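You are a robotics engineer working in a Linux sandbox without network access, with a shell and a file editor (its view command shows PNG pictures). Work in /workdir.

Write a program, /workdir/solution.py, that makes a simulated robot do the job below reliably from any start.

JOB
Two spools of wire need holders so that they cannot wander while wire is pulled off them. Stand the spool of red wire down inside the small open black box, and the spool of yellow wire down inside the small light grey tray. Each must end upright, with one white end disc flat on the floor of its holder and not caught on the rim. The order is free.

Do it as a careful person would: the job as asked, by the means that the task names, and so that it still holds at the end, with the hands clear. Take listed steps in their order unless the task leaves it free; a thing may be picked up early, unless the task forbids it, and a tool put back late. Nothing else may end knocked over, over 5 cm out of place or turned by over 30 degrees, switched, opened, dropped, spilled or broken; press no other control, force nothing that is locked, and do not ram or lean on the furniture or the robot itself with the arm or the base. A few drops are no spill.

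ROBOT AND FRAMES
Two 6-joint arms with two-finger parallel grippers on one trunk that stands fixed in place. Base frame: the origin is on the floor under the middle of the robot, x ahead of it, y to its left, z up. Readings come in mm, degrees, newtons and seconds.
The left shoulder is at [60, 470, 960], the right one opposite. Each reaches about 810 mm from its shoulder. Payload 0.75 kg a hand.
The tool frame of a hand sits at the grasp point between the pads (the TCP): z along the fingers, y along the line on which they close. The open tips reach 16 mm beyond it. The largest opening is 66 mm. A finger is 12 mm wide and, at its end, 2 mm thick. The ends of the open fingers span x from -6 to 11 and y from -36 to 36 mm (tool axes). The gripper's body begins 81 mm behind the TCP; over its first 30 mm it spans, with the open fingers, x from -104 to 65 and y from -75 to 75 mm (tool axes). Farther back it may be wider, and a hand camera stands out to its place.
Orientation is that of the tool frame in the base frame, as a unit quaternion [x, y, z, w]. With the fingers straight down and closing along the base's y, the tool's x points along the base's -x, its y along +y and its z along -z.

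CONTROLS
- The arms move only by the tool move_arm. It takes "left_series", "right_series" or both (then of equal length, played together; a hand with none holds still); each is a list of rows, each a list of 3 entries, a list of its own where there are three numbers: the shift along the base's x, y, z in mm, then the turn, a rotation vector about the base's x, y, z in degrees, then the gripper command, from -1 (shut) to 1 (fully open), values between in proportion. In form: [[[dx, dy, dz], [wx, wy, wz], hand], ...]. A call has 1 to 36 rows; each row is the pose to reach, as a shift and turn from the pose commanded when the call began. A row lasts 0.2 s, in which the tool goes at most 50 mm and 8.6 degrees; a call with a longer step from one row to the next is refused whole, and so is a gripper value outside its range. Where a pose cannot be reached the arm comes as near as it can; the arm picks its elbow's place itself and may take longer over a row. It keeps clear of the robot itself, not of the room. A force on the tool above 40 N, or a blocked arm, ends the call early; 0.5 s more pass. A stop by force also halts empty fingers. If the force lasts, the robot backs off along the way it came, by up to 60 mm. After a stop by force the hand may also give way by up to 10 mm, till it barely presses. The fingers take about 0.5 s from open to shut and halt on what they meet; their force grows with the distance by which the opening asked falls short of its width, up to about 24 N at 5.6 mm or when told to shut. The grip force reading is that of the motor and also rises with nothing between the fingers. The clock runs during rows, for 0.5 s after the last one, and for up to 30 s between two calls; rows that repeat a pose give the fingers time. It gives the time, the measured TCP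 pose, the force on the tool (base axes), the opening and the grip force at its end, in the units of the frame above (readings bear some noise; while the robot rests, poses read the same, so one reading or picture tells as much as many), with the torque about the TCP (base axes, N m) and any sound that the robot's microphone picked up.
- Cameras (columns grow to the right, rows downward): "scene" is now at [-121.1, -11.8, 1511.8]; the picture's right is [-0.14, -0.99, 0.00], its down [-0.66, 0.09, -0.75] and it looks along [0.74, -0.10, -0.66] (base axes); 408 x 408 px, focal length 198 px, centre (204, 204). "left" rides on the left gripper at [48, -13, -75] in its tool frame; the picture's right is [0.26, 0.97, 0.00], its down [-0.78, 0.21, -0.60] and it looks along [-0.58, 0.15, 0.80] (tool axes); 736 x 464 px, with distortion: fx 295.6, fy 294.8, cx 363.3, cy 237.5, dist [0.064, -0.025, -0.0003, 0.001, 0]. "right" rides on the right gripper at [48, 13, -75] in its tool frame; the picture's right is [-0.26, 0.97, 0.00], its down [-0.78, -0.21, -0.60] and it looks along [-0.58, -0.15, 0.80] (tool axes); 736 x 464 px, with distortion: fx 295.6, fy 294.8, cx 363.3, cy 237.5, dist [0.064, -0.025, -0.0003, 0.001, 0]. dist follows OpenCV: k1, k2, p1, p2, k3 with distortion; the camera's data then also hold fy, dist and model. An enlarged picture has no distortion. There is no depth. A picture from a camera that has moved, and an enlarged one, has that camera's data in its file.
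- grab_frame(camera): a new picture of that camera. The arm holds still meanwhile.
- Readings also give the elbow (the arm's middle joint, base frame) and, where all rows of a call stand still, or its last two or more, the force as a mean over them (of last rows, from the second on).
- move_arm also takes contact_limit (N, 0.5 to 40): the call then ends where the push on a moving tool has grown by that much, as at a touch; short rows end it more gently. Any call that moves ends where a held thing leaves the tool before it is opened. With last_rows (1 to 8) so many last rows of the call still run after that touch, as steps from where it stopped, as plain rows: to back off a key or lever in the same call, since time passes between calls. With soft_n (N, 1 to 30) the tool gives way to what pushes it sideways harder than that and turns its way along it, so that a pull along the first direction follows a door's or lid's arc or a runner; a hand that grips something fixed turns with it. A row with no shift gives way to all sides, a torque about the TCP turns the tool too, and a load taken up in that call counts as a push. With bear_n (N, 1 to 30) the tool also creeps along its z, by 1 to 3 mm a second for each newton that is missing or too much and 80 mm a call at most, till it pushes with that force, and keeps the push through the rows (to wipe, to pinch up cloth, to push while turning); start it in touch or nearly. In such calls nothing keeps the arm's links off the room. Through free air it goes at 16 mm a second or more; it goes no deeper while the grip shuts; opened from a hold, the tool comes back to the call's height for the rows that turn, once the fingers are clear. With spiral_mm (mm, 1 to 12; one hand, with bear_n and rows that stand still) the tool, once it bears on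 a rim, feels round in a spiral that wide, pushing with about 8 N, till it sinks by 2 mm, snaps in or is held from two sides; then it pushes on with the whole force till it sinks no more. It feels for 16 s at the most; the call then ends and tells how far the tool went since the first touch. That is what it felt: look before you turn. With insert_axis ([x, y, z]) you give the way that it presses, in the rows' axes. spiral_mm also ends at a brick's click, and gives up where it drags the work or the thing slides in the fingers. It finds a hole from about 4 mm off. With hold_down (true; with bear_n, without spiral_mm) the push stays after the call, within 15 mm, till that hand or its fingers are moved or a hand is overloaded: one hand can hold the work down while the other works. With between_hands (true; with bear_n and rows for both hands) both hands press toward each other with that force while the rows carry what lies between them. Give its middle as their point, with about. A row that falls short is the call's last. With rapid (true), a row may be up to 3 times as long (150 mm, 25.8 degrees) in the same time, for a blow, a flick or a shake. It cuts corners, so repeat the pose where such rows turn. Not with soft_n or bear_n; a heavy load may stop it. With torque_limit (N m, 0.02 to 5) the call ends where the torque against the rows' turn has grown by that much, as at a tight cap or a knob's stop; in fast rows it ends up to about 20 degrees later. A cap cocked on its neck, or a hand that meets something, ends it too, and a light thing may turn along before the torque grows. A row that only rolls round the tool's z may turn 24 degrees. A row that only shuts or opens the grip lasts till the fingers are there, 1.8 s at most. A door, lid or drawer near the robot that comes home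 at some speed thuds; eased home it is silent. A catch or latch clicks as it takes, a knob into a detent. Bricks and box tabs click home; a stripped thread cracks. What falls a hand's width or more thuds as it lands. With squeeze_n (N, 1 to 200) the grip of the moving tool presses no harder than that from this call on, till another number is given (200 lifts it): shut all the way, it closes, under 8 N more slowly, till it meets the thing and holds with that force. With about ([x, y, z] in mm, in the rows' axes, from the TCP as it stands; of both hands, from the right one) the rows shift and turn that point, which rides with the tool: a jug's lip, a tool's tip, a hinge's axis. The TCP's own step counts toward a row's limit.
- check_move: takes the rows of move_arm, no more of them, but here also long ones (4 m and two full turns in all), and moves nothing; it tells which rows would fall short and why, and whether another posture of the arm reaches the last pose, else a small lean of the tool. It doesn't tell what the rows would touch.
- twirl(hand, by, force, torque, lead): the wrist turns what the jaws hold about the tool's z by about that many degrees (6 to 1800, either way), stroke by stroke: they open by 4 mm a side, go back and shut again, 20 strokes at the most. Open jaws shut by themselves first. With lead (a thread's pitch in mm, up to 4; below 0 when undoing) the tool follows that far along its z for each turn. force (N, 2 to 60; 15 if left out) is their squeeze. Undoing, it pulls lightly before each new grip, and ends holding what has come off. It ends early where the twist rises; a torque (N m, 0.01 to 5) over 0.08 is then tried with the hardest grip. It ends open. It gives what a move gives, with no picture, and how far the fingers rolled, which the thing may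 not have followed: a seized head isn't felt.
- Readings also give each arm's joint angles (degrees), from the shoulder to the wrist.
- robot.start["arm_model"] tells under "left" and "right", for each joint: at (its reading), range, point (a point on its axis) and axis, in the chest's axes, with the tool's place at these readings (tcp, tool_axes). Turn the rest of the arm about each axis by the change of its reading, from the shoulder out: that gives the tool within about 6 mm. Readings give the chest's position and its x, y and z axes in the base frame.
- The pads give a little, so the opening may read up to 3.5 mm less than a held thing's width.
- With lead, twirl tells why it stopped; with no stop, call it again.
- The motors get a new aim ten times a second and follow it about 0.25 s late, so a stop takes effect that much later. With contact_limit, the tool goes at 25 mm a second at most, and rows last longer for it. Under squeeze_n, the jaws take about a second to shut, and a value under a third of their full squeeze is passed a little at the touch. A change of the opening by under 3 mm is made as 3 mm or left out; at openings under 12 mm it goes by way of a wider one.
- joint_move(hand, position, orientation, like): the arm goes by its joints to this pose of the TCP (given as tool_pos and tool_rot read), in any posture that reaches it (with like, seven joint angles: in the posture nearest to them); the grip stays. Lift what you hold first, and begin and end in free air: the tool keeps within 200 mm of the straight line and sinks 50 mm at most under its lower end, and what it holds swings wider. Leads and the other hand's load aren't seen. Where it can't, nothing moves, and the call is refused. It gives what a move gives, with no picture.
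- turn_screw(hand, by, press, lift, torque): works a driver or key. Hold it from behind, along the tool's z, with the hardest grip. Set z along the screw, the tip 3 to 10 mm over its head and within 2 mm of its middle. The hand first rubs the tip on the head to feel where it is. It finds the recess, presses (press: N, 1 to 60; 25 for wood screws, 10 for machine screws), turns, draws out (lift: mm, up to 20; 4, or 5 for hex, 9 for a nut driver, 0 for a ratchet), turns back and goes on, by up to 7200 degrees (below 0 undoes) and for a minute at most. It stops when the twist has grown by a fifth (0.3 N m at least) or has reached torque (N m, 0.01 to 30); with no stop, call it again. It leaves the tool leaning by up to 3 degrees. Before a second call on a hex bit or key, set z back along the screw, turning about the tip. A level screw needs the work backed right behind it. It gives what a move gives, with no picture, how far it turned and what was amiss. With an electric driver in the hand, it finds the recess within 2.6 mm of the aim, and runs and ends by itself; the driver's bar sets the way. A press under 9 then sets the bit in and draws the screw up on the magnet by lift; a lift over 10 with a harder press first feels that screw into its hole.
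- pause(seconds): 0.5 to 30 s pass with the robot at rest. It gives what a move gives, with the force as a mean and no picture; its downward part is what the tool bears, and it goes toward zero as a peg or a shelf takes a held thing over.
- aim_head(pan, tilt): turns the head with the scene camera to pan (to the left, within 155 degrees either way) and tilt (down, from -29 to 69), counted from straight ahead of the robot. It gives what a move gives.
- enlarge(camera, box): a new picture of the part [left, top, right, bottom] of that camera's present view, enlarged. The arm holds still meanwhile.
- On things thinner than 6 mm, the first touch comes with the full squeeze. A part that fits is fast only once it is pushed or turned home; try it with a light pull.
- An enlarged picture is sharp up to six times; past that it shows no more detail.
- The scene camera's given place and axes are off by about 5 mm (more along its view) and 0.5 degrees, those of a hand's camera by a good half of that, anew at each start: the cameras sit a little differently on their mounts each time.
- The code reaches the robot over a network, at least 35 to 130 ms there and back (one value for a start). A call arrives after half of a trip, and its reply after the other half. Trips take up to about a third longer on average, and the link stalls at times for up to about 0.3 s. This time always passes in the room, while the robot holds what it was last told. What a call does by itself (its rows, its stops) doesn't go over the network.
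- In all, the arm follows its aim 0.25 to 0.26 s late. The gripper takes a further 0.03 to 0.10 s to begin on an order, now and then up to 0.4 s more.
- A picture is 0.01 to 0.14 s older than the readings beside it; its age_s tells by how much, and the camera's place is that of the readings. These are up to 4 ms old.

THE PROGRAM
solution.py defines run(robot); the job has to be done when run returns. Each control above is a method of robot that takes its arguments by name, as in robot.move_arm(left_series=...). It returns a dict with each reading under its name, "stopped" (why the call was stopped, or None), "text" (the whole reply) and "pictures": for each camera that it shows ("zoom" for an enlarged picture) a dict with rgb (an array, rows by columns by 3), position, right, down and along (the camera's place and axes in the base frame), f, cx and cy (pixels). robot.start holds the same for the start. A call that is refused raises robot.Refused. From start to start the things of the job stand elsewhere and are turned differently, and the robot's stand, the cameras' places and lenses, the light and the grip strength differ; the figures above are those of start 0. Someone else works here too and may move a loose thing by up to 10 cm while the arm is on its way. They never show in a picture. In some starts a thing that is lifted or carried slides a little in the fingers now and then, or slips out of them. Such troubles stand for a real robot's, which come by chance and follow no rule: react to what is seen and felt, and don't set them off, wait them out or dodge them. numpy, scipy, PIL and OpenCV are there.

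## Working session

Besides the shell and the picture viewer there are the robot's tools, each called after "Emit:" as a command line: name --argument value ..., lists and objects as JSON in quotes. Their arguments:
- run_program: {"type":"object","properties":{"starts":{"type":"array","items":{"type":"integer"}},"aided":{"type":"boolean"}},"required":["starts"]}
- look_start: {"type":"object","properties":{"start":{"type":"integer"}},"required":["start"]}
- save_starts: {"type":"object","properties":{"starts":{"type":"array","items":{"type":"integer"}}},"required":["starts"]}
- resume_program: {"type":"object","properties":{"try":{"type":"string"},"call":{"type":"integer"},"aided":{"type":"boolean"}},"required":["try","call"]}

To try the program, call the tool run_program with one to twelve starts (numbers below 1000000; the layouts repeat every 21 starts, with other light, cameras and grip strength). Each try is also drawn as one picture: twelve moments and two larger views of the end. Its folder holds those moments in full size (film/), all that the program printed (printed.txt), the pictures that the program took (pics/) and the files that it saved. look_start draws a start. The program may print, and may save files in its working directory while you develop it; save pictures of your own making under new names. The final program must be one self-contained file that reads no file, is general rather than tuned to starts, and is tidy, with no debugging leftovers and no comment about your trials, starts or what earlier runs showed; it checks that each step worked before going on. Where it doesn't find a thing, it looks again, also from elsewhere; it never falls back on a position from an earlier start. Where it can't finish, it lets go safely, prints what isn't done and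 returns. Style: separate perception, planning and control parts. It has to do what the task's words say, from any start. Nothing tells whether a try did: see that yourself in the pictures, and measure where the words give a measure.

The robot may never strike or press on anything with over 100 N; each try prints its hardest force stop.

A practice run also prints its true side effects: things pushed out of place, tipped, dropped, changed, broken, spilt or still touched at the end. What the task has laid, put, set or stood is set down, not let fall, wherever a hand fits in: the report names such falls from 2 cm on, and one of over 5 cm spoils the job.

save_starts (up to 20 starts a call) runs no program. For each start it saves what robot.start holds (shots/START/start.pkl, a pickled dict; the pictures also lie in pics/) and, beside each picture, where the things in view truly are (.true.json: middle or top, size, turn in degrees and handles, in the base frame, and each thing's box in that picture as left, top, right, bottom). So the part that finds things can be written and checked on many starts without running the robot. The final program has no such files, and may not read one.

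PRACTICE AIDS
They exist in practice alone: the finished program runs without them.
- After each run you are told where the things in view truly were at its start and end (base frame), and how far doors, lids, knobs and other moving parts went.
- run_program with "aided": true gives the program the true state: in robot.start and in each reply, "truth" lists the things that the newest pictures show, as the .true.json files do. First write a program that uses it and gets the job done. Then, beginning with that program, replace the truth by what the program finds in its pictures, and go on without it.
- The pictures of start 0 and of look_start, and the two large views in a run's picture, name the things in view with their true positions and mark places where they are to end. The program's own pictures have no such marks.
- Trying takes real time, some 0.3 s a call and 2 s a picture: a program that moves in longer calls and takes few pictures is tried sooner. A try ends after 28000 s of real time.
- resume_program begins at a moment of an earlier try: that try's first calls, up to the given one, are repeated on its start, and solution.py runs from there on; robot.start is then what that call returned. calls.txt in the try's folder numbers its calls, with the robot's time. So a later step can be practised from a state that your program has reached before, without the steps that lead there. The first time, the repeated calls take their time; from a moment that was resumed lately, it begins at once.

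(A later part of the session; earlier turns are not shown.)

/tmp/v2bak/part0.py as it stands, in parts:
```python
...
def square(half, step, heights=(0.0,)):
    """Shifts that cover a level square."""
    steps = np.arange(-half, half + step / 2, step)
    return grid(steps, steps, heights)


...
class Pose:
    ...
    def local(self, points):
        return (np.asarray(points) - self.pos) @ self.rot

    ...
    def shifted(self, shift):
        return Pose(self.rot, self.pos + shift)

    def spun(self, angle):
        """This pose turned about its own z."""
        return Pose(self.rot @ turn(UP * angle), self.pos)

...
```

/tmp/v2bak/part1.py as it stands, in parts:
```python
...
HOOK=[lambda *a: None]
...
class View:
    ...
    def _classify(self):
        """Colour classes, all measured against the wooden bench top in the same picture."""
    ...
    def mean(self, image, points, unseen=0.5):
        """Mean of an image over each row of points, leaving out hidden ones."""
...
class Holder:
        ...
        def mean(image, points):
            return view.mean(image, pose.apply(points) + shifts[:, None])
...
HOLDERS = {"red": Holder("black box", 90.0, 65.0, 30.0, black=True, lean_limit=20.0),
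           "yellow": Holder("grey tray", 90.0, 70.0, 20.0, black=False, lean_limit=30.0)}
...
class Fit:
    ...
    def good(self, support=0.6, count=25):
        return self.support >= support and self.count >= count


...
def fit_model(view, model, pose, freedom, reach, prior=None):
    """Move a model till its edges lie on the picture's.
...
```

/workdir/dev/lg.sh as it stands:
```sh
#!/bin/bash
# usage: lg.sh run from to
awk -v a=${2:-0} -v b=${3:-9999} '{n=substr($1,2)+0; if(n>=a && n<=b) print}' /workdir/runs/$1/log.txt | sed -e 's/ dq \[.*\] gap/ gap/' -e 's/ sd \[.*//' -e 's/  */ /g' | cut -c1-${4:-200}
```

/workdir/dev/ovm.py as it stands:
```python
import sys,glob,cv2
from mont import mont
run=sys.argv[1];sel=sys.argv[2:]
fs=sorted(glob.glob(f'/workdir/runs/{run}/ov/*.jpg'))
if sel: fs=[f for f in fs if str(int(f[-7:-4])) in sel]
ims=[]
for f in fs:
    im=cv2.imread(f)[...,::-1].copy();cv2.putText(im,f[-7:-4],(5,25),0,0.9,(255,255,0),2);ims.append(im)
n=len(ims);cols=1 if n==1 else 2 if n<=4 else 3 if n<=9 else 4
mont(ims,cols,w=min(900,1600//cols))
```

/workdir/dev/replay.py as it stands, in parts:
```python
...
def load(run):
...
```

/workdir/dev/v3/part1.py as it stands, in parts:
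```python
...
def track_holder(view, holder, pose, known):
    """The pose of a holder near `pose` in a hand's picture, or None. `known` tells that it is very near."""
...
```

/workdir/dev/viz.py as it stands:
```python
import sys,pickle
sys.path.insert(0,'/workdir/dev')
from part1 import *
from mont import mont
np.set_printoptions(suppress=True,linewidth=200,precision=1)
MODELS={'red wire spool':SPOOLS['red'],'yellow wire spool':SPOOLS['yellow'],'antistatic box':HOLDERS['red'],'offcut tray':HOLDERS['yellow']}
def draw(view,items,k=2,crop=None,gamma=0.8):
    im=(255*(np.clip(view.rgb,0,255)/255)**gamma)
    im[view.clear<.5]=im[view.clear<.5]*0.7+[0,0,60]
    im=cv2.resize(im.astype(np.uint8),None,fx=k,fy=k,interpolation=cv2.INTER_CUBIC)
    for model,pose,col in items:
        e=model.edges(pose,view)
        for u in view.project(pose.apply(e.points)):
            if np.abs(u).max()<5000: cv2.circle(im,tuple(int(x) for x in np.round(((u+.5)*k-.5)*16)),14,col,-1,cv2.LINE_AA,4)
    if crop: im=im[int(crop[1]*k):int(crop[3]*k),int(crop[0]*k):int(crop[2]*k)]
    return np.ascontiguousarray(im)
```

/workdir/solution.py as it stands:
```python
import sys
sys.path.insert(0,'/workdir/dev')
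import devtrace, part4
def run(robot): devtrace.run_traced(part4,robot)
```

View /workdir/pics/m.png

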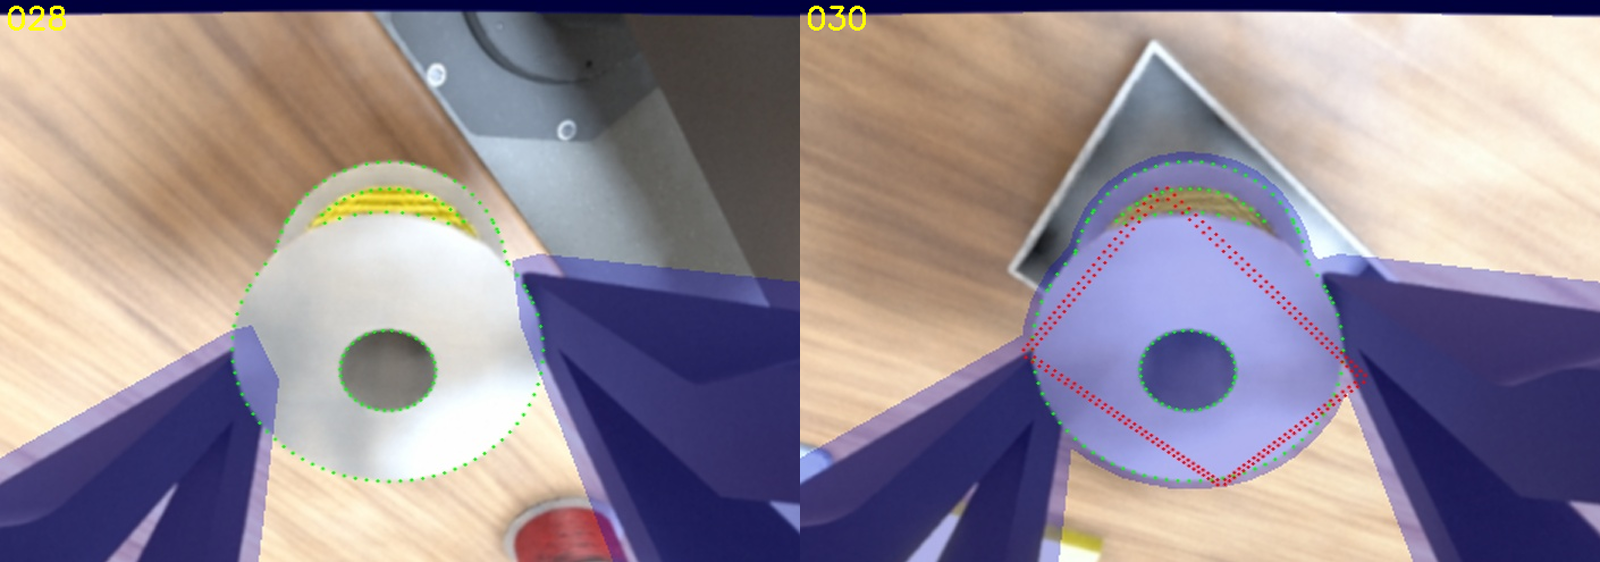

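```bash
cd /workdir/dev; cat fin.py; cat t8.py t9.py replay.py; for r in 009 010 011 012 013 014 015; do python3 fin.py $r; done 2>&1 | cut -c1-220
```

```text
"""final offsets from the truth in aided runs"""
import sys,glob,pickle,numpy as np,re
np.set_printoptions(precision=1,suppress=True)
for d in sorted(sum((glob.glob('/workdir/runs/'+a+'*') for a in sys.argv[1:]),[]),key=lambda s:(s.split('_')[0],len(s),s)):
    recs=pickle.load(open(d+'/recs.pkl','rb'));first={};last={}
    for n,kw,o in recs:
        for t in o.get('truth',[]):
            if 'centre' in t: first.setdefault(t['name'],t);last[t['name']]=t
    out=[]
    for s,h in (('red wire spool','antistatic box'),('yellow wire spool','offcut tray')):
        if s in last and h in last:
            y=np.radians(last[h]['yaw']);v=np.subtract(last[s]['centre'],last[h]['centre'])
            out.append(f"{s[:3]} off {np.array([v[0]*np.cos(y)+v[1]*np.sin(y),-v[0]*np.sin(y)+v[1]*np.cos(y)])} z {last[s]['centre'][2]} tilt {last[s].get('tilt')} moved {np.linalg.norm(np.subtract(last[h]['centre'],first[h]['centre'])):.0f}")
    L=open(d+'/log.txt').read()
    print(d.split('/')[-1],' | '.join(out),'| slips',L.count('left the tool'),'places',L.count('] place'),'picks',L.count('pick miss'))
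"""replay a run offline with the present code as far as the calls match; collects track_holder inputs"""
import sys,pickle,copy,io,contextlib,os
sys.path.insert(0,'/workdir/dev')
import replay,part4,harness,numpy as np,json
def collect(run):
    out=[];f=replay.Fake(run);th=part4.track_holder
    def spy(view,holder,pose,known):
        r=th(view,holder,pose,known);out.append((run,f.n,copy.deepcopy(view),holder.name,pose,known,r));return r
    part4.track_holder=spy
    keep=(part4.move_spool,part4.lower_into);import part2,part3;pj=part2.plan_job;rv=part3.read_view
    txt=open(f'/workdir/runs/{run}/printed.txt').readline()
    if 'harness' in open(f'/workdir/runs/{run}/solution.py').read():
        harness.take=lambda: eval(txt[txt.index('{'):]);harness.install(part4)
    try:
        with contextlib.redirect_stdout(io.StringIO()): part4.run(f)
    except (AssertionError,IndexError) as e: print(run,'stopped',repr(e))
    part4.track_holder=th;part4.move_spool,part4.lower_into=keep;part2.plan_job=pj;part3.read_view=rv
    return out
if __name__=='__main__':
    for run in sys.argv[1:]:
        o=collect(run);pickle.dump(o,open(f'/workdir/dev/hold/{run}.pkl','wb'));print(run,len(o))
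from viz import *
import glob
log=[]
HOOK[0]=lambda *a: log.append(a)
for f in sorted(glob.glob('hold/*.pkl')):
    for run,n,v,name,pose,known,r in pickle.load(open(f,'rb')):
        h=[h for h in HOLDERS.values() if h.name==name][0]
        fix=View.__new__(View);fix.__dict__=v.__dict__;v._classify()
        log.clear();p=track_holder(v,h,pose,known);fit=log[-1][3]
        d=None if p is None or r is None else r.step_to(p)
        if d is None or np.abs(d[:3]).max()>0.8 or fit.support<0.85 or len(sys.argv)>1: print(run,n,name,known,'like %.2f'%log[0][1] if len(log)>1 else '', 'NONE' if fit is None else 'sup %.2f n %d'%(fit.support,fit.count),'was',r is not None,'d',d,'z',None if p is None else round(p.pos[2]-760-h.height,1))
import pickle,glob,json,cv2,numpy as np,re,os
def load(run):
    d=f'/workdir/runs/{run}';recs=pickle.load(open(d+'/recs.pkl','rb'))
    fs=[f for f in sorted(glob.glob(d+'/pics/*.png')) if not os.path.basename(f).startswith('000')]
    def pic(f):
        p=json.load(open(f[:-4]+'.json'));p['rgb']=cv2.imread(f)[...,::-1].copy();return p
    k=0
    for n,kw,o in recs:
        o['pictures']={}
        if n in('grab_frame','enlarge'):
            cam='zoom' if n=='enlarge' else kw['camera'];assert fs[k].endswith(cam+'.png'),(fs[k],cam)
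            o['pictures'][cam]=pic(fs[k]);k+=1
    if os.path.exists(d+'/start.pkl'): start=pickle.load(open(d+'/start.pkl','rb'))
    else: start=pickle.load(open(f"/workdir/shots/{run.split('start')[1]}/start.pkl",'rb'))
    return start,recs
class Fake:
    class Refused(Exception): pass
    def __init__(s,run): s.start,s.recs=load(run);s.n=0
    def __getattr__(s,name):
        def call(**kw):
            n,_,o=s.recs[s.n];assert n==name,(s.n,n,name);s.n+=1;return o
        return call
009_start1 red off [ 0.4 -1.3] z 781.0 tilt 0 moved 0 | yel off [ 1.2 -0.7] z 781.0 tilt 0 moved 0 | slips 1 places 6 picks 12
009_start25 red off [ 0.9 -0.4] z 781.0 tilt 0 moved 0 | yel off [0. 1.] z 781.0 tilt 0 moved 0 | slips 1 places 6 picks 12
009_start30 red off [-0.1 -1. ] z 781.0 tilt 0 moved 0 | yel off [-0.4 -2.2] z 781.0 tilt 0 moved 0 | slips 0 places 7 picks 9
010_start21 red off [-0.3  2.8] z 781.0 tilt 0 moved 0 | yel off [-3.  -0.9] z 781.0 tilt 0 moved 0 | slips 0 places 7 picks 8
010_start23 red off [1.5 1.6] z 781.0 tilt 0 moved 1 | yel off [-0.6  0.8] z 781.0 tilt 0 moved 0 | slips 2 places 6 picks 16
010_start26 red off [0.7 1.2] z 781.0 tilt 0 moved 0 | yel off [-2.1 -0.9] z 781.0 tilt 0 moved 0 | slips 0 places 6 picks 8
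010_start28 red off [-0.  0.] z 781.0 tilt 0 moved 0 | yel off [0.7 0.8] z 781.0 tilt 0 moved 0 | slips 1 places 6 picks 13
010_start29 red off [-2.  1.] z 781.0 tilt 0 moved 0 | yel off [ 1.4 -1.8] z 781.0 tilt 0 moved 0 | slips 2 places 8 picks 18
010_start31 red off [ 1.4 -0.4] z 781.0 tilt 0 moved 0 | yel off [-1.   0.2] z 781.0 tilt 0 moved 0 | slips 0 places 8 picks 8
011_start22 red off [0. 0.] z 781.0 tilt 180 moved 4 | yel off [  4. 170.] z 779.0 tilt 0 moved 0 | slips 2 places 3 picks 22
011_start24 red off [0.8 0.6] z 781.0 tilt 180 moved 0 | yel off [-62.1 128.1] z 779.0 tilt 0 moved 0 | slips 1 places 3 picks 16
011_start27 red off [ -0.2 109.9] z 787.0 tilt 90 moved 4 | yel off [112.8 158.6] z 779.0 tilt 0 moved 0 | slips 1 places 0 picks 23
011_start46 red off [ 40.6 111. ] z 779.0 tilt 0 moved 0 | yel off [1. 2.] z 781.0 tilt 180 moved 5 | slips 0 places 3 picks 19
011_start47 red off [  50.9 -108.9] z 788.0 tilt 90 moved 1 | yel off [183.   -5.8] z 779.0 tilt 0 moved 0 | slips 0 places 0 picks 5
011_start51 red off [ 99.1 -70.8] z 779.0 tilt 0 moved 0 | yel off [ 0.3 -1. ] z 781.0 tilt 0 moved 7 | slips 2 places 3 picks 21
012_start27 red off [-104.2   60.4] z 779.0 tilt 0 moved 0 | yel off [112.8 158.6] z 779.0 tilt 0 moved 0 | slips 0 places 0 picks 0
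012_start43 red off [-160.2   42.4] z 779.0 tilt 0 moved 0 | yel off [  4. 170.] z 779.0 tilt 0 moved 0 | slips 0 places 0 picks 0
012_start44 red off [ 40.7 130.8] z 779.0 tilt 0 moved 0 | yel off [ 101.9 -152.2] z 779.0 tilt 0 moved 0 | slips 0 places 0 picks 0
012_start47 red off [177.   24.5] z 779.0 tilt 0 moved 0 | yel off [183.   -5.8] z 779.0 tilt 0 moved 0 | slips 0 places 0 picks 0
012_start49 red off [-107.4  -81.4] z 779.0 tilt 0 moved 0 | yel off [-92.1 121.1] z 779.0 tilt 0 moved 0 | slips 0 places 0 picks 0
012_start50 red off [-149.3 -100.6] z 779.0 tilt 0 moved 0 | yel off [-68.3 104.9] z 779.0 tilt 0 moved 0 | slips 0 places 0 picks 0
013_start27 red off [-0.6 -1.3] z 781.0 tilt 180 moved 0 | yel off [112.8 158.6] z 779.0 tilt 0 moved 0 | slips 1 places 3 picks 16
014_start43 red off [-0.9 -1.8] z 781.0 tilt 0 moved 1 | yel off [  4. 170.] z 779.0 tilt 0 moved 0 | slips 0 places 3 picks 14
014_start44 red off [-0.6 -1.3] z 781.0 tilt 0 moved 0 | yel off [-0.6  0.8] z 781.0 tilt 0 moved 0 | slips 0 places 6 picks 10
014_start47 red off [-1.  -0.2] z 781.0 tilt 180 moved 0 | yel off [183.   -5.8] z 779.0 tilt 0 moved 0 | slips 1 places 3 picks 12
014_start49 red off [-107.4  -81.4] z 779.0 tilt 0 moved 0 | yel off [0.6 0.8] z 781.0 tilt 0 moved 3 | slips 1 places 3 picks 12
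014_start50 red off [-1. -0.] z 781.0 tilt 0 moved 0 | yel off [-0.  -5.1] z 781.0 tilt 0 moved 5 | slips 1 places 7 picks 20
015_start42 red off [-3.6  0.3] z 781.0 tilt 0 moved 1 | yel off [-1.  0.] z 781.0 tilt 0 moved 4 | slips 1 places 7 picks 14
015_start45 red off [ 0.6 -0.8] z 781.0 tilt 0 moved 0 | yel off [1.2 0.7] z 781.0 tilt 0 moved 0 | slips 0 places 7 picks 8
015_start48 red off [-0.6 -1.3] z 781.0 tilt 180 moved 9 | yel off [ 2.2 -0.4] z 781.0 tilt 0 moved 1 | slips 2 places 8 picks 29
015_start52 red off [ 2.7 -0.8] z 781.0 tilt 0 moved 0 | yel off [-0.8  1.2] z 781.0 tilt 0 moved 0 | slips 0 places 8 picks 8
015_start64 red off [0. 0.] z 781.0 tilt 0 moved 0 | yel off [ 1.2 -0.7] z 781.0 tilt 0 moved 0 | slips 0 places 6 picks 9
015_start68 red off [-2.2  0.5] z 781.0 tilt 0 moved 0 | yel off [-0.  0.] z 781.0 tilt 0 moved 0 | slips 0 places 7 picks 8
015_start70 red off [0.4 0.9] z 781.0 tilt 0 moved 0 | yel off [-0.8  0.7] z 781.0 tilt 0 moved 0 | slips 0 places 7 picks 8
015_start71 red off [ 1. -1.] z 781.0 tilt 0 moved 0 | yel off [0. 0.] z 781.0 tilt 0 moved 0 | slips 0 places 7 picks 8
```

```bash
cd /workdir/dev; python3 - <<'EOF'
import pickle
r=pickle.load(open('../runs/015_start48/recs.pkl','rb'))
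for i in (51,52,53,54,59):
    n,kw,o=r[i]
    print(i+1,n,[t for t in o.get('truth',[]) if t['name'] in('red wire spool','antistatic box')])
EOF
cat ../runs/015_start48/printed.txt; tail -5 ../runs/015_start48/calls.txt
```

```text
52 move_arm [{'name': 'red wire spool', 'centre': [293.0, 117.0, 825.0], 'size': [56.0, 56.0, 38.0], 'yaw': 0.0, 'tilt': 1, 'foot_top_z': [805.0, 844.0]}, {'name': 'antistatic box', 'top': [429.0, 115.0, 762.0], 'size': [82.0, 57.0], 'yaw': 68.0}, {'name': 'antistatic box', 'centre': [429.0, 115.0, 775.0], 'size': [90.0, 65.0, 30.0], 'yaw': 68.0, 'tilt': 0, 'foot_top_z': [760.0, 790.0]}]
53 grab_frame [{'name': 'red wire spool', 'centre': [293.0, 117.0, 825.0], 'size': [56.0, 56.0, 38.0], 'yaw': 0.0, 'tilt': 1, 'foot_top_z': [805.0, 844.0]}, {'name': 'antistatic box', 'top': [429.0, 115.0, 762.0], 'size': [82.0, 57.0], 'yaw': 68.0}, {'name': 'antistatic box', 'centre': [429.0, 115.0, 775.0], 'size': [90.0, 65.0, 30.0], 'yaw': 68.0, 'tilt': 0, 'foot_top_z': [760.0, 790.0]}]
54 move_arm [{'name': 'red wire spool', 'centre': [446.0, 102.0, 790.0], 'size': [56.0, 56.0, 38.0], 'yaw': 69.0, 'tilt': 90, 'foot_top_z': [753.0, 827.0]}, {'name': 'antistatic box', 'top': [437.0, 112.0, 762.0], 'size': [82.0, 57.0], 'yaw': 69.0}, {'name': 'antistatic box', 'centre': [437.0, 112.0, 775.0], 'size': [90.0, 65.0, 30.0], 'yaw': 69.0, 'tilt': 0, 'foot_top_z': [760.0, 790.0]}]
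55 pause [{'name': 'red wire spool', 'centre': [446.0, 102.0, 790.0], 'size': [56.0, 56.0, 38.0], 'yaw': 69.0, 'tilt': 90, 'foot_top_z': [753.0, 827.0]}, {'name': 'antistatic box', 'top': [437.0, 112.0, 762.0], 'size': [82.0, 57.0], 'yaw': 69.0}, {'name': 'antistatic box', 'centre': [437.0, 112.0, 775.0], 'size': [90.0, 65.0, 30.0], 'yaw': 69.0, 'tilt': 0, 'foot_top_z': [760.0, 790.0]}]
60 enlarge [{'name': 'red wire spool', 'centre': [446.0, 102.0, 790.0], 'size': [56.0, 56.0, 38.0], 'yaw': 69.0, 'tilt': 90, 'foot_top_z': [753.0, 827.0]}, {'name': 'antistatic box', 'top': [437.0, 112.0, 762.0], 'size': [82.0, 57.0], 'yaw': 69.0}, {'name': 'antistatic box', 'centre': [437.0, 112.0, 775.0], 'size': [90.0, 65.0, 30.0], 'yaw': 69.0, 'tilt': 0, 'foot_top_z': [760.0, 790.0]}]
red spool: the spool is not to be seen where it was
yellow spool: the grey tray is not to be seen where it was
red spool: stopped in row 11 (left hand): the held thing left the tool; the commanded pose is now the measured one
yellow spool: stopped in row 12 (right hand): the held thing left the tool; the commanded pose is now the measured one
red spool in the black box: done
yellow spool in the grey tray: done
179 279.1 s grab_frame
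180 282.9 s move_arm
181 283.0 s enlarge
182 283.5 s enlarge
183 284.7 s enlarge
```

```bash
cd /workdir/dev; cat > slips.py <<'EOF'
import sys,glob,pickle,numpy as np,re
np.set_printoptions(precision=0,suppress=True)
for d in sorted(sum((glob.glob('/workdir/runs/'+a+'*') for a in sys.argv[1:]),[])):
    try: recs=pickle.load(open(d+'/recs.pkl','rb'))
    except Exception: continue
    shut={};
    for i,(n,kw,o) in enumerate(recs):
        if n!='move_arm': continue
        side=list(kw)[0].split('_')[0];rows=list(kw.values())[0]
        if rows[0][2]>0: shut.pop(side,None)
        elif side not in shut: shut[side]=(i,o['t'],np.array(o[side+'_tool_pos']))
        if 'left the tool' in (o['stopped'] or ''):
            p=np.array(o[side+'_tool_pos']);i0,t0,p0=shut[side]
            sp=[t for t in o.get('truth',[]) if 'wire spool' in t['name'] and 'centre' in t and np.linalg.norm(np.subtract(t['centre'],p)[:2])<120]
            sp=sorted(sp,key=lambda t:np.linalg.norm(np.subtract(t['centre'],p)[:2]))[:1]
            print(d.split('/')[-1],i+1,'moves since shut',sum(r[0]=='move_arm' for r in recs[i0+1:i+1]),'dt %.1f'%(o['t']-t0),o['stopped'][11:17],'/',len(rows),'from pick',p-p0,[(t['name'][:3],np.subtract(t['centre'],p)[:2],t['centre'][2],t['tilt']) for t in sp])
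EOF
python3 slips.py 00 01
```

```text
008_start1 26 moves since shut 2 dt 4.9 row 9  / 11 from pick [88. 66. 50.] [('red', array([-75., -38.]), 788.0, 90)]
008_start10 26 moves since shut 2 dt 4.6 row 8  / 19 from pick [68. 45. 47.] [('red', array([-46., -22.]), 779.0, 0)]
008_start10 65 moves since shut 1 dt 2.3 row 6  / 8 from pick [-2. -1. 39.] [('yel', array([-2., -1.]), 779.0, 0)]
008_start10 83 moves since shut 1 dt 2.2 row 7  / 8 from pick [ 0.  0. 41.] [('yel', array([-3., -1.]), 779.0, 0)]
008_start5 21 moves since shut 1 dt 2.3 row 7  / 8 from pick [ 2. -1. 48.] [('red', array([-6., -5.]), 779.0, 0)]
008_start9 27 moves since shut 1 dt 2.7 row 7  / 7 from pick [ 1. -1. 51.] [('red', array([-16.,  -8.]), 779.0, 0)]
009_start1 43 moves since shut 1 dt 2.5 row 7  / 7 from pick [-2. -0. 44.] [('yel', array([-16.,   4.]), 779.0, 0)]
009_start25 17 moves since shut 1 dt 2.1 row 5  / 7 from pick [ 0. -2. 43.] [('red', array([-5.,  1.]), 779.0, 0)]
010_start23 17 moves since shut 1 dt 2.2 row 7  / 7 from pick [ 1. -1. 48.] [('red', array([-4.,  2.]), 779.0, 0)]
010_start23 34 moves since shut 1 dt 2.7 row 7  / 7 from pick [ 0.  0. 45.] [('yel', array([  2., -13.]), 779.0, 0)]
010_start28 54 moves since shut 1 dt 2.1 row 6  / 7 from pick [-0.  2. 41.] [('red', array([-4.,  2.]), 779.0, 0)]
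010_start29 49 moves since shut 1 dt 2.4 row 7  / 7 from pick [ 0. -0. 43.] [('yel', array([  3., -19.]), 779.0, 0)]
010_start29 68 moves since shut 2 dt 4.5 row 7  / 12 from pick [66. 27. 46.] [('yel', array([-40., -18.]), 779.0, 0)]
011_start22 60 moves since shut 1 dt 2.3 row 7  / 7 from pick [ 1. -0. 47.] [('red', array([4., 9.]), 779.0, 180)]
011_start22 89 moves since shut 2 dt 5.5 row 11 / 11 from pick [111. -52.  50.] [('red', array([-7.,  2.]), 781.0, 180)]
011_start24 61 moves since shut 1 dt 2.1 row 6  / 7 from pick [ 1. -1. 46.] [('red', array([-3., -2.]), 779.0, 180)]
011_start27 71 moves since shut 1 dt 2.3 row 7  / 7 from pick [-0. -1. 44.] [('red', array([ 0., -0.]), 790.0, 90)]
011_start51 27 moves since shut 1 dt 2.8 row 7  / 7 from pick [-0.  1. 49.] [('yel', array([-20.,   7.]), 779.0, 0)]
011_start51 90 moves since shut 2 dt 4.6 row 7  / 11 from pick [89. -1. 48.] [('yel', array([-43.,  -4.]), 779.0, 0)]
013_start27 60 moves since shut 1 dt 2.1 row 6  / 7 from pick [ 1. -0. 46.] [('red', array([36., 23.]), 779.0, 180)]
014_start47 18 moves since shut 1 dt 2.2 row 6  / 7 from pick [ 0. -1. 43.] [('red', array([-4., -4.]), 779.0, 0)]
014_start49 45 moves since shut 2 dt 5.4 row 12 / 12 from pick [-104.  -86.   38.] [('yel', array([-10.,   8.]), 779.0, 0)]
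014_start50 18 moves since shut 1 dt 2.7 row 7  / 7 from pick [ 1. -2. 49.] [('red', array([-5.,  2.]), 779.0, 0)]
015_start42 30 moves since shut 3 dt 7.8 row 14 / 18 from pick [  14. -193.   47.] [('yel', array([ 3., 32.]), 779.0, 0)]
015_start48 54 moves since shut 2 dt 5.3 row 11 / 12 from pick [134.  -1.  48.] [('red', array([20., -8.]), 790.0, 90)]
015_start48 74 moves since shut 2 dt 5.5 row 12 / 12 from pick [ -41. -129.   44.] [('yel', array([2., 9.]), 781.0, 0)]
```

```bash
cd /workdir/dev; for r in 011_start22 011_start24 011_start27 011_start46 011_start47 011_start51 013_start27 014_start47 014_start49 014_start50; do echo "== $r $(head -1 ../runs/$r/printed.txt)"; grep -E "TRUTH|\] plan|\] scene" ../runs/$r/log.txt | sed -e 's/array//g' -e 's/  */ /g' | awk 'NR>3' | grep -v scene | cut -c1-200 | head -8; done
```

```text
== 011_start22 cwd /workdir/runs/011_start22 scenario {'colour': 'red', 'off': [30, 0]}
[27 42.7] TRUTH [('redool', [490.0, 212.0, 794.0], 140, -56.0), ('yelool', [323.0, -40.0, 779.0], 0, 57.0), ('antbox', [508.0, 218.0, 775.0], 0, 27.0)]
[29 42.7] plan red left False [382. 172. 760.] lean 10 gc 12.0 cost 34.58
[48 80.8] TRUTH [('redool', [382.0, 173.0, 779.0], 180, -119.0), ('yelool', [323.0, -40.0, 779.0], 0, 57.0), ('antbox', [507.0, 218.0, 775.0], 0, 27.0)]
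[50 80.8] plan red left True [504.4 215.6 790. ] lean 0 gc 0.0 cost 0.44
[65 106.8] TRUTH [('redool', [389.0, 179.0, 779.0], 180, -119.0), ('yelool', [323.0, -40.0, 779.0], 0, 57.0), ('antbox', [507.0, 218.0, 775.0], 0, 27.0)]
[67 106.8] plan red left True [504.4 215.6 790. ] lean 0 gc 0.0 cost 0.38
[75 123.1] TRUTH [('redool', [393.0, 264.0, 779.0], 180, -119.0), ('yelool', [323.0, -40.0, 779.0], 0, 57.0), ('antbox', [507.0, 218.0, 775.0], 0, 27.0)]
[77 123.1] plan red left True [504.4 215.6 790. ] lean 0 gc 0.0 cost 0.5
== 011_start24 cwd /workdir/runs/011_start24 scenario {'colour': 'red', 'off': [-50, 10]}
[27 43.5] TRUTH [('redool', [517.0, 19.0, 788.0], 90, 61.0), ('yelool', [322.0, -32.0, 779.0], 0, -76.0), ('offray', [417.0, -138.0, 770.0], 0, 16.0), ('antbox', [474.0, 152.0, 775.0], 0, -34.0)]
[29 43.5] plan red left False [350. 104. 760.] lean -50 gc 12.0 cost 72.61
[49 83.0] TRUTH [('redool', [343.0, 109.0, 779.0], 180, 1.0), ('yelool', [322.0, -32.0, 779.0], 0, -76.0), ('offray', [417.0, -138.0, 770.0], 0, 16.0), ('antbox', [474.0, 152.0, 775.0], 0, -34.0)]
[51 83.0] plan red left True [477.9 148.9 790. ] lean 0 gc 0.0 cost 3.63
[66 108.9] TRUTH [('redool', [342.0, 108.0, 779.0], 180, -2.0), ('yelool', [322.0, -32.0, 779.0], 0, -76.0), ('offray', [417.0, -138.0, 770.0], 0, 16.0), ('antbox', [474.0, 152.0, 775.0], 0, -34.0)]
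[68 108.9] plan red left True [477.9 148.9 790. ] lean 0 gc 0.0 cost 3.62
[92 146.8] TRUTH [('redool', [475.0, 152.0, 781.0], 180, -43.0), ('yelool', [322.0, -32.0, 779.0], 0, -76.0), ('offray', [417.0, -138.0, 770.0], 0, 16.0), ('antbox', [474.0, 152.0, 775.0], 0, -34.0)]
== 011_start27 cwd /workdir/runs/011_start27 scenario {'colour': 'red', 'off': [0, 14]}
[15 27.0] TRUTH [('redool', [263.0, 107.0, 779.0], 0, 9.0), ('yelool', [252.0, -48.0, 779.0], 0, 149.0), ('offray', [376.0, -198.0, 770.0], 0, 75.0), ('antbox', [429.0, 115.0, 775.0], 0, 68.0)]
[17 27.0] plan red left True [436.1 116.9 790. ] lean 0 gc 0.0 cost 0.31
[37 60.3] TRUTH [('redool', [442.0, 109.0, 790.0], 90, 68.0), ('yelool', [252.0, -48.0, 779.0], 0, 149.0), ('offray', [376.0, -198.0, 770.0], 0, 75.0), ('antbox', [432.0, 114.0, 775.0], 0, 69.0)]
[61 91.3] plan red left False [330. 156. 760.] lean 0.0 gc 70.0 cost 106.62
[76 118.9] TRUTH [('redool', [439.0, 101.0, 790.0], 90, 68.0), ('yelool', [252.0, -48.0, 779.0], 0, 149.0), ('offray', [376.0, -198.0, 770.0], 0, 75.0), ('antbox', [432.0, 114.0, 775.0], 0, 68.0)]
[106 166.6] plan red left False [330. 152. 760.] lean 0.0 gc 70.0 cost 75.05
[126 200.1] TRUTH [('redool', [331.0, 154.0, 787.0], 90, 128.0), ('yelool', [252.0, -48.0, 779.0], 0, 149.0), ('offray', [376.0, -198.0, 770.0], 0, 75.0), ('antbox', [433.0, 113.0, 775.0], 0, 68.0)]
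[128 200.1] plan red left False [378. 280. 760.] lean -50 gc 0.0 cost 48.44
== 011_start46 cwd /workdir/runs/011_start46 scenario {'colour': 'yellow', 'off': [0, 20]}
[17 24.3] plan yellow right True [436.6 -80.2 780. ] lean 0 gc 0.0 cost 0.24
[40 58.8] plan yellow right False [ 314. -120. 760.] lean 0.0 gc 70.0 cost 73.07
[63 94.4] plan yellow right False [ 430. -208. 760.] lean -50 gc 0.0 cost 48.12
[88 138.7] plan yellow right True [436.3 -84.8 780. ] lean 0 gc 0.0 cost 0.23
== 011_start47 cwd /workdir/runs/011_start47 scenario {'colour': 'red', 'off': [0, -36]}
[30 47.0] TRUTH [('redool', [506.0, 253.0, 788.0], 90, 169.0), ('yelool', [307.0, -149.0, 779.0], 0, 137.0), ('offray', [490.0, -142.0, 770.0], 0, -176.0), ('antbox', [529.0, 135.0, 775.0], 0, 166.0)]
== 011_start51 cwd /workdir/runs/011_start51 scenario {'colour': 'yellow', 'off': [-48, 0]}
[15 25.8] TRUTH [('redool', [348.0, 153.0, 779.0], 0, -53.0), ('yelool', [362.0, -120.0, 779.0], 0, -57.0), ('offray', [487.0, -179.0, 770.0], 0, 74.0), ('antbox', [454.0, 93.0, 775.0], 0, -174.0)]
[17 25.8] plan yellow right True [ 486.9 -192.5 780. ] lean 0 gc 0.0 cost 0.18
[32 53.4] TRUTH [('redool', [348.0, 153.0, 779.0], 0, -53.0), ('yelool', [347.0, -113.0, 779.0], 0, -61.0), ('offray', [487.0, -179.0, 770.0], 0, 74.0), ('antbox', [454.0, 93.0, 775.0], 0, -174.0)]
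[34 53.4] plan yellow right True [ 486.9 -192.5 780. ] lean 0 gc 0.0 cost 0.3
[54 85.5] TRUTH [('redool', [348.0, 153.0, 779.0], 0, -53.0), ('yelool', [476.0, -237.0, 790.0], 30, -71.0), ('offray', [488.0, -173.0, 770.0], 0, 74.0), ('antbox', [454.0, 93.0, 775.0], 0, -174.0)]
[57 85.5] plan yellow right False [ 366. -184. 760.] lean 0 gc 0.0 cost 11.48
[76 119.7] TRUTH [('redool', [348.0, 153.0, 779.0], 0, -53.0), ('yelool', [366.0, -180.0, 779.0], 0, -14.0), ('offray', [488.0, -172.0, 770.0], 0, 74.0), ('antbox', [454.0, 93.0, 775.0], 0, -174.0)]
[78 119.7] plan yellow right True [ 488.1 -185.5 780. ] lean 0 gc 0.0 cost 0.15
== 013_start27 {'colour': 'red', 'off': [0, 14]}
[27 42.4] TRUTH [('redool', [438.0, 107.0, 790.0], 90, 68.0), ('yelool', [252.0, -48.0, 779.0], 0, 149.0), ('offray', [376.0, -198.0, 770.0], 0, 75.0), ('antbox', [429.0, 115.0, 775.0], 0, 68.0)]
[29 42.4] plan red left False [330. 160. 760.] lean 0.0 gc 70.0 cost 82.55
[48 77.3] TRUTH [('redool', [333.0, 160.0, 788.0], 90, 128.0), ('yelool', [252.0, -48.0, 779.0], 0, 149.0), ('offray', [376.0, -198.0, 770.0], 0, 75.0), ('antbox', [429.0, 115.0, 775.0], 0, 68.0)]
[50 77.3] plan red left False [382. 284. 760.] lean -50 gc 0.0 cost 50.09
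[66 112.7] TRUTH [('redool', [352.0, 171.0, 779.0], 180, 180.0), ('yelool', [252.0, -48.0, 779.0], 0, 149.0), ('offray', [376.0, -198.0, 770.0], 0, 75.0), ('antbox', [429.0, 115.0, 775.0], 0, 68.0)]
[68 112.7] plan red left True [436.2 116.9 790. ] lean 0 gc 0.0 cost 0.45
[92 149.4] TRUTH [('redool', [430.0, 114.0, 781.0], 180, 174.0), ('yelool', [252.0, -48.0, 779.0], 0, 149.0), ('offray', [376.0, -198.0, 770.0], 0, 75.0), ('antbox', [429.0, 115.0, 775.0], 0, 68.0)]
[95 149.4] TRUTH [('redool', [430.0, 114.0, 781.0], 180, 174.0), ('yelool', [252.0, -48.0, 779.0], 0, 149.0), ('offray', [376.0, -198.0, 770.0], 0, 75.0), ('antbox', [429.0, 115.0, 775.0], 0, 68.0)]
== 014_start47 {'colour': 'red', 'off': [0, -36]}
[24 36.7] TRUTH [('redool', [350.0, 152.0, 779.0], 0, -91.0), ('yelool', [307.0, -149.0, 779.0], 0, 137.0), ('offray', [490.0, -142.0, 770.0], 0, -176.0), ('antbox', [529.0, 136.0, 775.0], 0, 167.0)]
[27 36.7] plan red left True [527.4 124.2 790. ] lean 5 gc 0.0 cost 5.87
[47 73.7] TRUTH [('redool', [560.0, 256.0, 779.0], 180, 92.0), ('yelool', [307.0, -149.0, 779.0], 0, 137.0), ('offray', [490.0, -142.0, 770.0], 0, -176.0), ('antbox', [529.0, 136.0, 775.0], 0, 167.0)]
[50 73.7] plan red left True [527.4 124. 790. ] lean 5 gc 0.0 cost 5.85
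[74 114.5] TRUTH [('redool', [530.0, 136.0, 781.0], 180, 38.0), ('yelool', [307.0, -149.0, 779.0], 0, 137.0), ('offray', [490.0, -142.0, 770.0], 0, -176.0), ('antbox', [529.0, 136.0, 775.0], 0, 167.0)
[77 114.5] TRUTH [('redool', [530.0, 136.0, 781.0], 180, 38.0), ('yelool', [307.0, -149.0, 779.0], 0, 137.0), ('offray', [490.0, -142.0, 770.0], 0, -176.0), ('antbox', [529.0, 136.0, 775.0], 0, 167.0)
== 014_start49 {'colour': 'yellow', 'off': [25, 10]}
[33 43.8] plan yellow right False [ 390. -176. 760.] lean -15 gc 0.0 cost 6.8
[53 80.2] plan yellow right True [485.3 -88.1 780. ] lean 0 gc 0.0 cost 0.11
== 014_start50 {'colour': 'red', 'over': 'yellow', 'off': [0, 0], 'only': False}
[24 38.1] TRUTH [('redool', [392.0, 75.0, 779.0], 0, 102.0), ('yelool', [388.0, -79.0, 779.0], 0, -140.0), ('antbox', [543.0, 173.0, 775.0], 0, -1.0)]
[27 38.1] plan red left True [550.6 180.2 790. ] lean 0 gc 0.0 cost 2.19
[47 74.1] TRUTH [('redool', [512.0, -38.0, 781.0], 0, 89.0), ('yelool', [388.0, -79.0, 779.0], 0, -140.0), ('antbox', [543.0, 173.0, 775.0], 0, -1.0)]
[50 74.1] plan red right False [334. 16. 760.] lean 20 gc 0.0 cost 25.36
[70 112.7] TRUTH [('redool', [339.0, 9.0, 779.0], 0, 82.0), ('yelool', [388.0, -79.0, 779.0], 0, -140.0), ('antbox', [543.0, 173.0, 775.0], 0, -1.0)]
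[76 112.7] plan yellow right True [513.8 -30.4 780. ] lean 20 gc 0.0 cost 12.76
[100 154.8] TRUTH [('redool', [339.0, 9.0, 779.0], 0, 82.0), ('yelool', [514.0, -34.0, 781.0], 0, -153.0), ('antbox', [543.0, 173.0, 775.0], 0, -1.0)]
[103 154.8] plan red left True [550.6 180.2 790. ] lean 0 gc 0.0 cost 2.22
```

```bash
cd /workdir/dev; ls hold; time (python3 t8.py 015_start42 015_start45 015_start48 015_start52 > /tmp/a.txt 2>&1 & python3 t8.py 015_start64 015_start68 015_start70 015_start71 > /tmp/b.txt 2>&1; wait); cat /tmp/a.txt /tmp/b.txt; cat viz.py mont.py
```

```text
009_start1.pkl
009_start25.pkl
009_start30.pkl
010_start21.pkl
010_start23.pkl
010_start26.pkl
010_start28.pkl
010_start29.pkl
010_start31.pkl
013_start27.pkl
014_start43.pkl
014_start44.pkl
014_start47.pkl
014_start49.pkl
014_start50.pkl
015_start42 9
015_start45 9
015_start48 11
015_start52 10
015_start64 8
015_start68 9
015_start70 9
015_start71 9
import sys,pickle
sys.path.insert(0,'/workdir/dev')
from part1 import *
from mont import mont
np.set_printoptions(suppress=True,linewidth=200,precision=1)
MODELS={'red wire spool':SPOOLS['red'],'yellow wire spool':SPOOLS['yellow'],'antistatic box':HOLDERS['red'],'offcut tray':HOLDERS['yellow']}
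def draw(view,items,k=2,crop=None,gamma=0.8):
    im=(255*(np.clip(view.rgb,0,255)/255)**gamma)
    im[view.clear<.5]=im[view.clear<.5]*0.7+[0,0,60]
    im=cv2.resize(im.astype(np.uint8),None,fx=k,fy=k,interpolation=cv2.INTER_CUBIC)
    for model,pose,col in items:
        e=model.edges(pose,view)
        for u in view.project(pose.apply(e.points)):
            if np.abs(u).max()<5000: cv2.circle(im,tuple(int(x) for x in np.round(((u+.5)*k-.5)*16)),14,col,-1,cv2.LINE_AA,4)
    if crop: im=im[int(crop[1]*k):int(crop[3]*k),int(crop[0]*k):int(crop[2]*k)]
    return np.ascontiguousarray(im)
import cv2,numpy as np
def mont(ims,cols,out='/workdir/pics/m.png',w=None):
    if w: ims=[cv2.resize(i,(w,int(round(i.shape[0]*w/i.shape[1]))),interpolation=cv2.INTER_AREA if w<i.shape[1] else cv2.INTER_CUBIC) for i in ims]
    H=max(i.shape[0] for i in ims);W=max(i.shape[1] for i in ims)
    rows=(len(ims)+cols-1)//cols
    m=np.zeros((rows*H,cols*W,3),np.uint8)
    for k,i in enumerate(ims): m[k//cols*H:k//cols*H+i.shape[0],k%cols*W:k%cols*W+i.shape[1]]=i
    cv2.imwrite(out,m[...,::-1])
real	1m27.138s
user	2m16.107s
sys	0m2.419s
```

```bash
cd /workdir/dev; cat > t10.py <<'EOF'
"""capture range of track_holder from a wrong first guess"""
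from viz import *
import glob,time
from multiprocessing import Pool
log=[]
HOOK[0]=lambda *a: log.append(a)
def one(f):
    rng=np.random.default_rng(len(f)+sum(map(ord,f)));out=[]
    for run,n,v,name,pose,known,r in pickle.load(open(f,'rb')):
        if known: continue
        h=[h for h in HOLDERS.values() if h.name==name][0];v._classify()
        if r is None:
            fit=max((fit_model(v,h,pose.shifted(s),[10,10,1,1,1,5],5,prior=pose) for s in square(6,6)),key=lambda f:f.merit)
            if not fit.good(): continue
            r=fit.pose
        for dist in (0,8,16,28):
            a=rng.uniform(0,7);p0=pose if dist==0 else r.shifted(dist*np.array([np.cos(a),np.sin(a),0])).spun(rng.uniform(-4,4))
            log.clear();t=time.time();p=track_holder(v,h,p0,False);fit=log[-1][3]
            d=None if p is None else np.abs(r.local(p.pos)[:2]).max()
            out.append((run,n,name,dist,d,fit and fit.support,fit and fit.count,time.time()-t))
    return out
if __name__=='__main__':
    R=sum(Pool(2).map(one,sorted(glob.glob('hold/*.pkl'))),[])
    for r in R:
        if r[4] is None or r[4]>1.5: print(r[:7])
    for dist in (0,8,16,28):
        S=[r for r in R if r[3]==dist];print(dist,len(S),'none',sum(r[4] is None for r in S),'wrong',sum(r[4] is not None and r[4]>1.5 for r in S),'t %.2f'%np.mean([r[7] for r in S]))
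EOF
OMP_NUM_THREADS=1 python3 t10.py
```

```text
('010_start21', 49, 'grey tray', 0, np.float64(2.6129131217158847), np.float64(1.0), 40)
('010_start21', 49, 'grey tray', 8, np.float64(2.6152321860343815), np.float64(1.0), 40)
('010_start21', 49, 'grey tray', 16, np.float64(2.621109311471056), np.float64(1.0), 40)
('010_start21', 49, 'grey tray', 28, np.float64(2.618515361611318), np.float64(1.0), 40)
('014_start43', 57, 'black box', 8, np.float64(2.066667754325628), np.float64(0.9259259259259259), 50)
('014_start50', 40, 'grey tray', 0, np.float64(1.539529342087884), np.float64(1.0), 65)
('014_start50', 40, 'grey tray', 8, np.float64(1.5406265685402358), np.float64(1.0), 65)
('014_start50', 40, 'grey tray', 16, np.float64(1.5394246975544064), np.float64(1.0), 65)
('014_start50', 40, 'grey tray', 28, np.float64(1.5401455552257395), np.float64(1.0), 65)
('014_start50', 89, 'grey tray', 0, np.float64(1.5468351699947729), np.float64(0.98), 49)
('014_start50', 89, 'grey tray', 8, np.float64(1.5281273258811607), np.float64(0.96), 48)
('014_start50', 89, 'grey tray', 16, np.float64(1.5344308354612037), np.float64(0.98), 49)
('014_start50', 89, 'grey tray', 28, np.float64(1.547450202882934), np.float64(0.98), 49)
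('015_start48', 30, 'grey tray', 0, None, 0.0, 0)
('015_start48', 30, 'grey tray', 8, None, np.float64(0.3076923076923077), 4)
('015_start48', 30, 'grey tray', 16, None, np.float64(0.0), 0)
('015_start48', 30, 'grey tray', 28, None, None, None)
('015_start48', 139, 'black box', 28, np.float64(3.231599527284987), np.float64(0.8142857142857143), 57)
('015_start48', 169, 'grey tray', 8, None, np.float64(0.0), 0)
('015_start48', 169, 'grey tray', 16, None, np.float64(0.0), 0)
('015_start52', 20, 'black box', 28, np.float64(1.9975374687498517), np.float64(0.9538461538461539), 62)
('015_start68', 46, 'grey tray', 8, np.float64(38.38154137331737), np.float64(0.8064516129032258), 25)
('015_start68', 46, 'grey tray', 16, np.float64(16.52706478179261), np.float64(1.0), 46)
('015_start68', 46, 'grey tray', 28, np.float64(38.49241095063142), np.float64(0.8064516129032258), 25)
('015_start71', 20, 'black box', 16, np.float64(2.0923118596455947), np.float64(0.8780487804878049), 36)
0 41 none 1 wrong 3 t 0.20
8 41 none 2 wrong 5 t 0.20
16 41 none 2 wrong 5 t 0.20
28 41 none 1 wrong 6 t 0.19
```

```bash
cd /workdir/dev; ./lg.sh 015_start68 44 56 200; python3 ovm.py 015_start68 46 48 50 52
```

```text
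[44 63.8] held Spool sup 0.98 n 105 d [-0.3 -0.1 0.2 -0.2 0.1 0. ] merit 68
[45 67.5] move right 14 to [ 490. -141.1 848. ] err [ 0.3 2.1 5.3 0. -0.4 -0.3] gap 54.2 
[46 67.5] held Spool sup 0.88 n 92 d [-0. 0. -0.2 0. -0. 0. ] merit 56
[46 67.5] search 0.48
[46 67.5] fit Holder sup 0.82 n 27 d [-14.9 3.7 -0.5 -0. -0.2 0.8] merit 23
[46 67.5] place [15.4 -2.8 29.6] 0.43 -0.26 [ 2.8 -0.1 20.7] 54.2
[47 70.3] move right 8 to [ 474.6 -140.1 824.2] err [-0.5 -0.4 -0.5 -0. -0.2 0. ] gap 54.2 
[48 70.3] held Spool sup 0.96 n 102 d [ 0. -0. -0.1 -0.1 -0. 0. ] merit 64
[48 70.3] search 0.4
[48 70.3] fit Holder sup 1.00 n 31 d [16.8 1.8 -0.5 0.1 -0.3 -0. ] merit 25
[48 70.3] place [-17.9 -1.4 5.8] 1.32 -2.79 [ 2.8 -0.1 20.7] 54.2
[49 72.8] move right 6 to [ 491.7 -138.2 822.5] err [ 0.5 0.1 -0.1 0.2 -0. 0.2] gap 54.2 
[50 72.8] held Spool sup 0.95 n 100 d [-0. 0. 0.1 0. -0. 0. ] merit 63
[50 72.8] fit Holder sup 0.98 n 41 d [-0.5 -0.3 -0.5 0. -0.3 -0.2] merit 38
[50 72.8] place [1. 0.1 4.1] 0.84 5.01 [ 2.8 -0.1 20.7] 54.2
[51 74.8] move right 5 to [ 492.4 -137.6 811.4] err [ 1.4 0.5 1. 0.2 -0.4 0.2] gap 54.2 
[52 74.8] held Spool sup 0.98 n 103 d [ 0. 0. -0. 0.1 -0. 0. ] merit 67
[52 74.8] fit Holder sup 1.00 n 40 d [-0.1 -0.1 -0.6 -0. -0.3 0. ] merit 34
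[52 74.8] place [ 1.6 0.6 -7. ] 0.53 4.52 [ 2.8 -0.1 20.7] 54.2
[53 76.7] move right 4 to [ 492.4 -136.8 806.7] err [ 1.3 1.3 1.3 0.2 -0.3 0.2] gap 54.2 
[54 78.6] move right 5 to [ 490.7 -138.1 801. ] err [-0.4 -0. 3.6 0.2 -0.2 -0.3] gap 54.2 
[54 78.6] touch 3.0 0.63
[56 82.9] move right 7 to [ 490.1 -140. 853.2] err [-0.4 -1.9 -3.1 -0.4 0.5 -0.4] gap 66.0 
```

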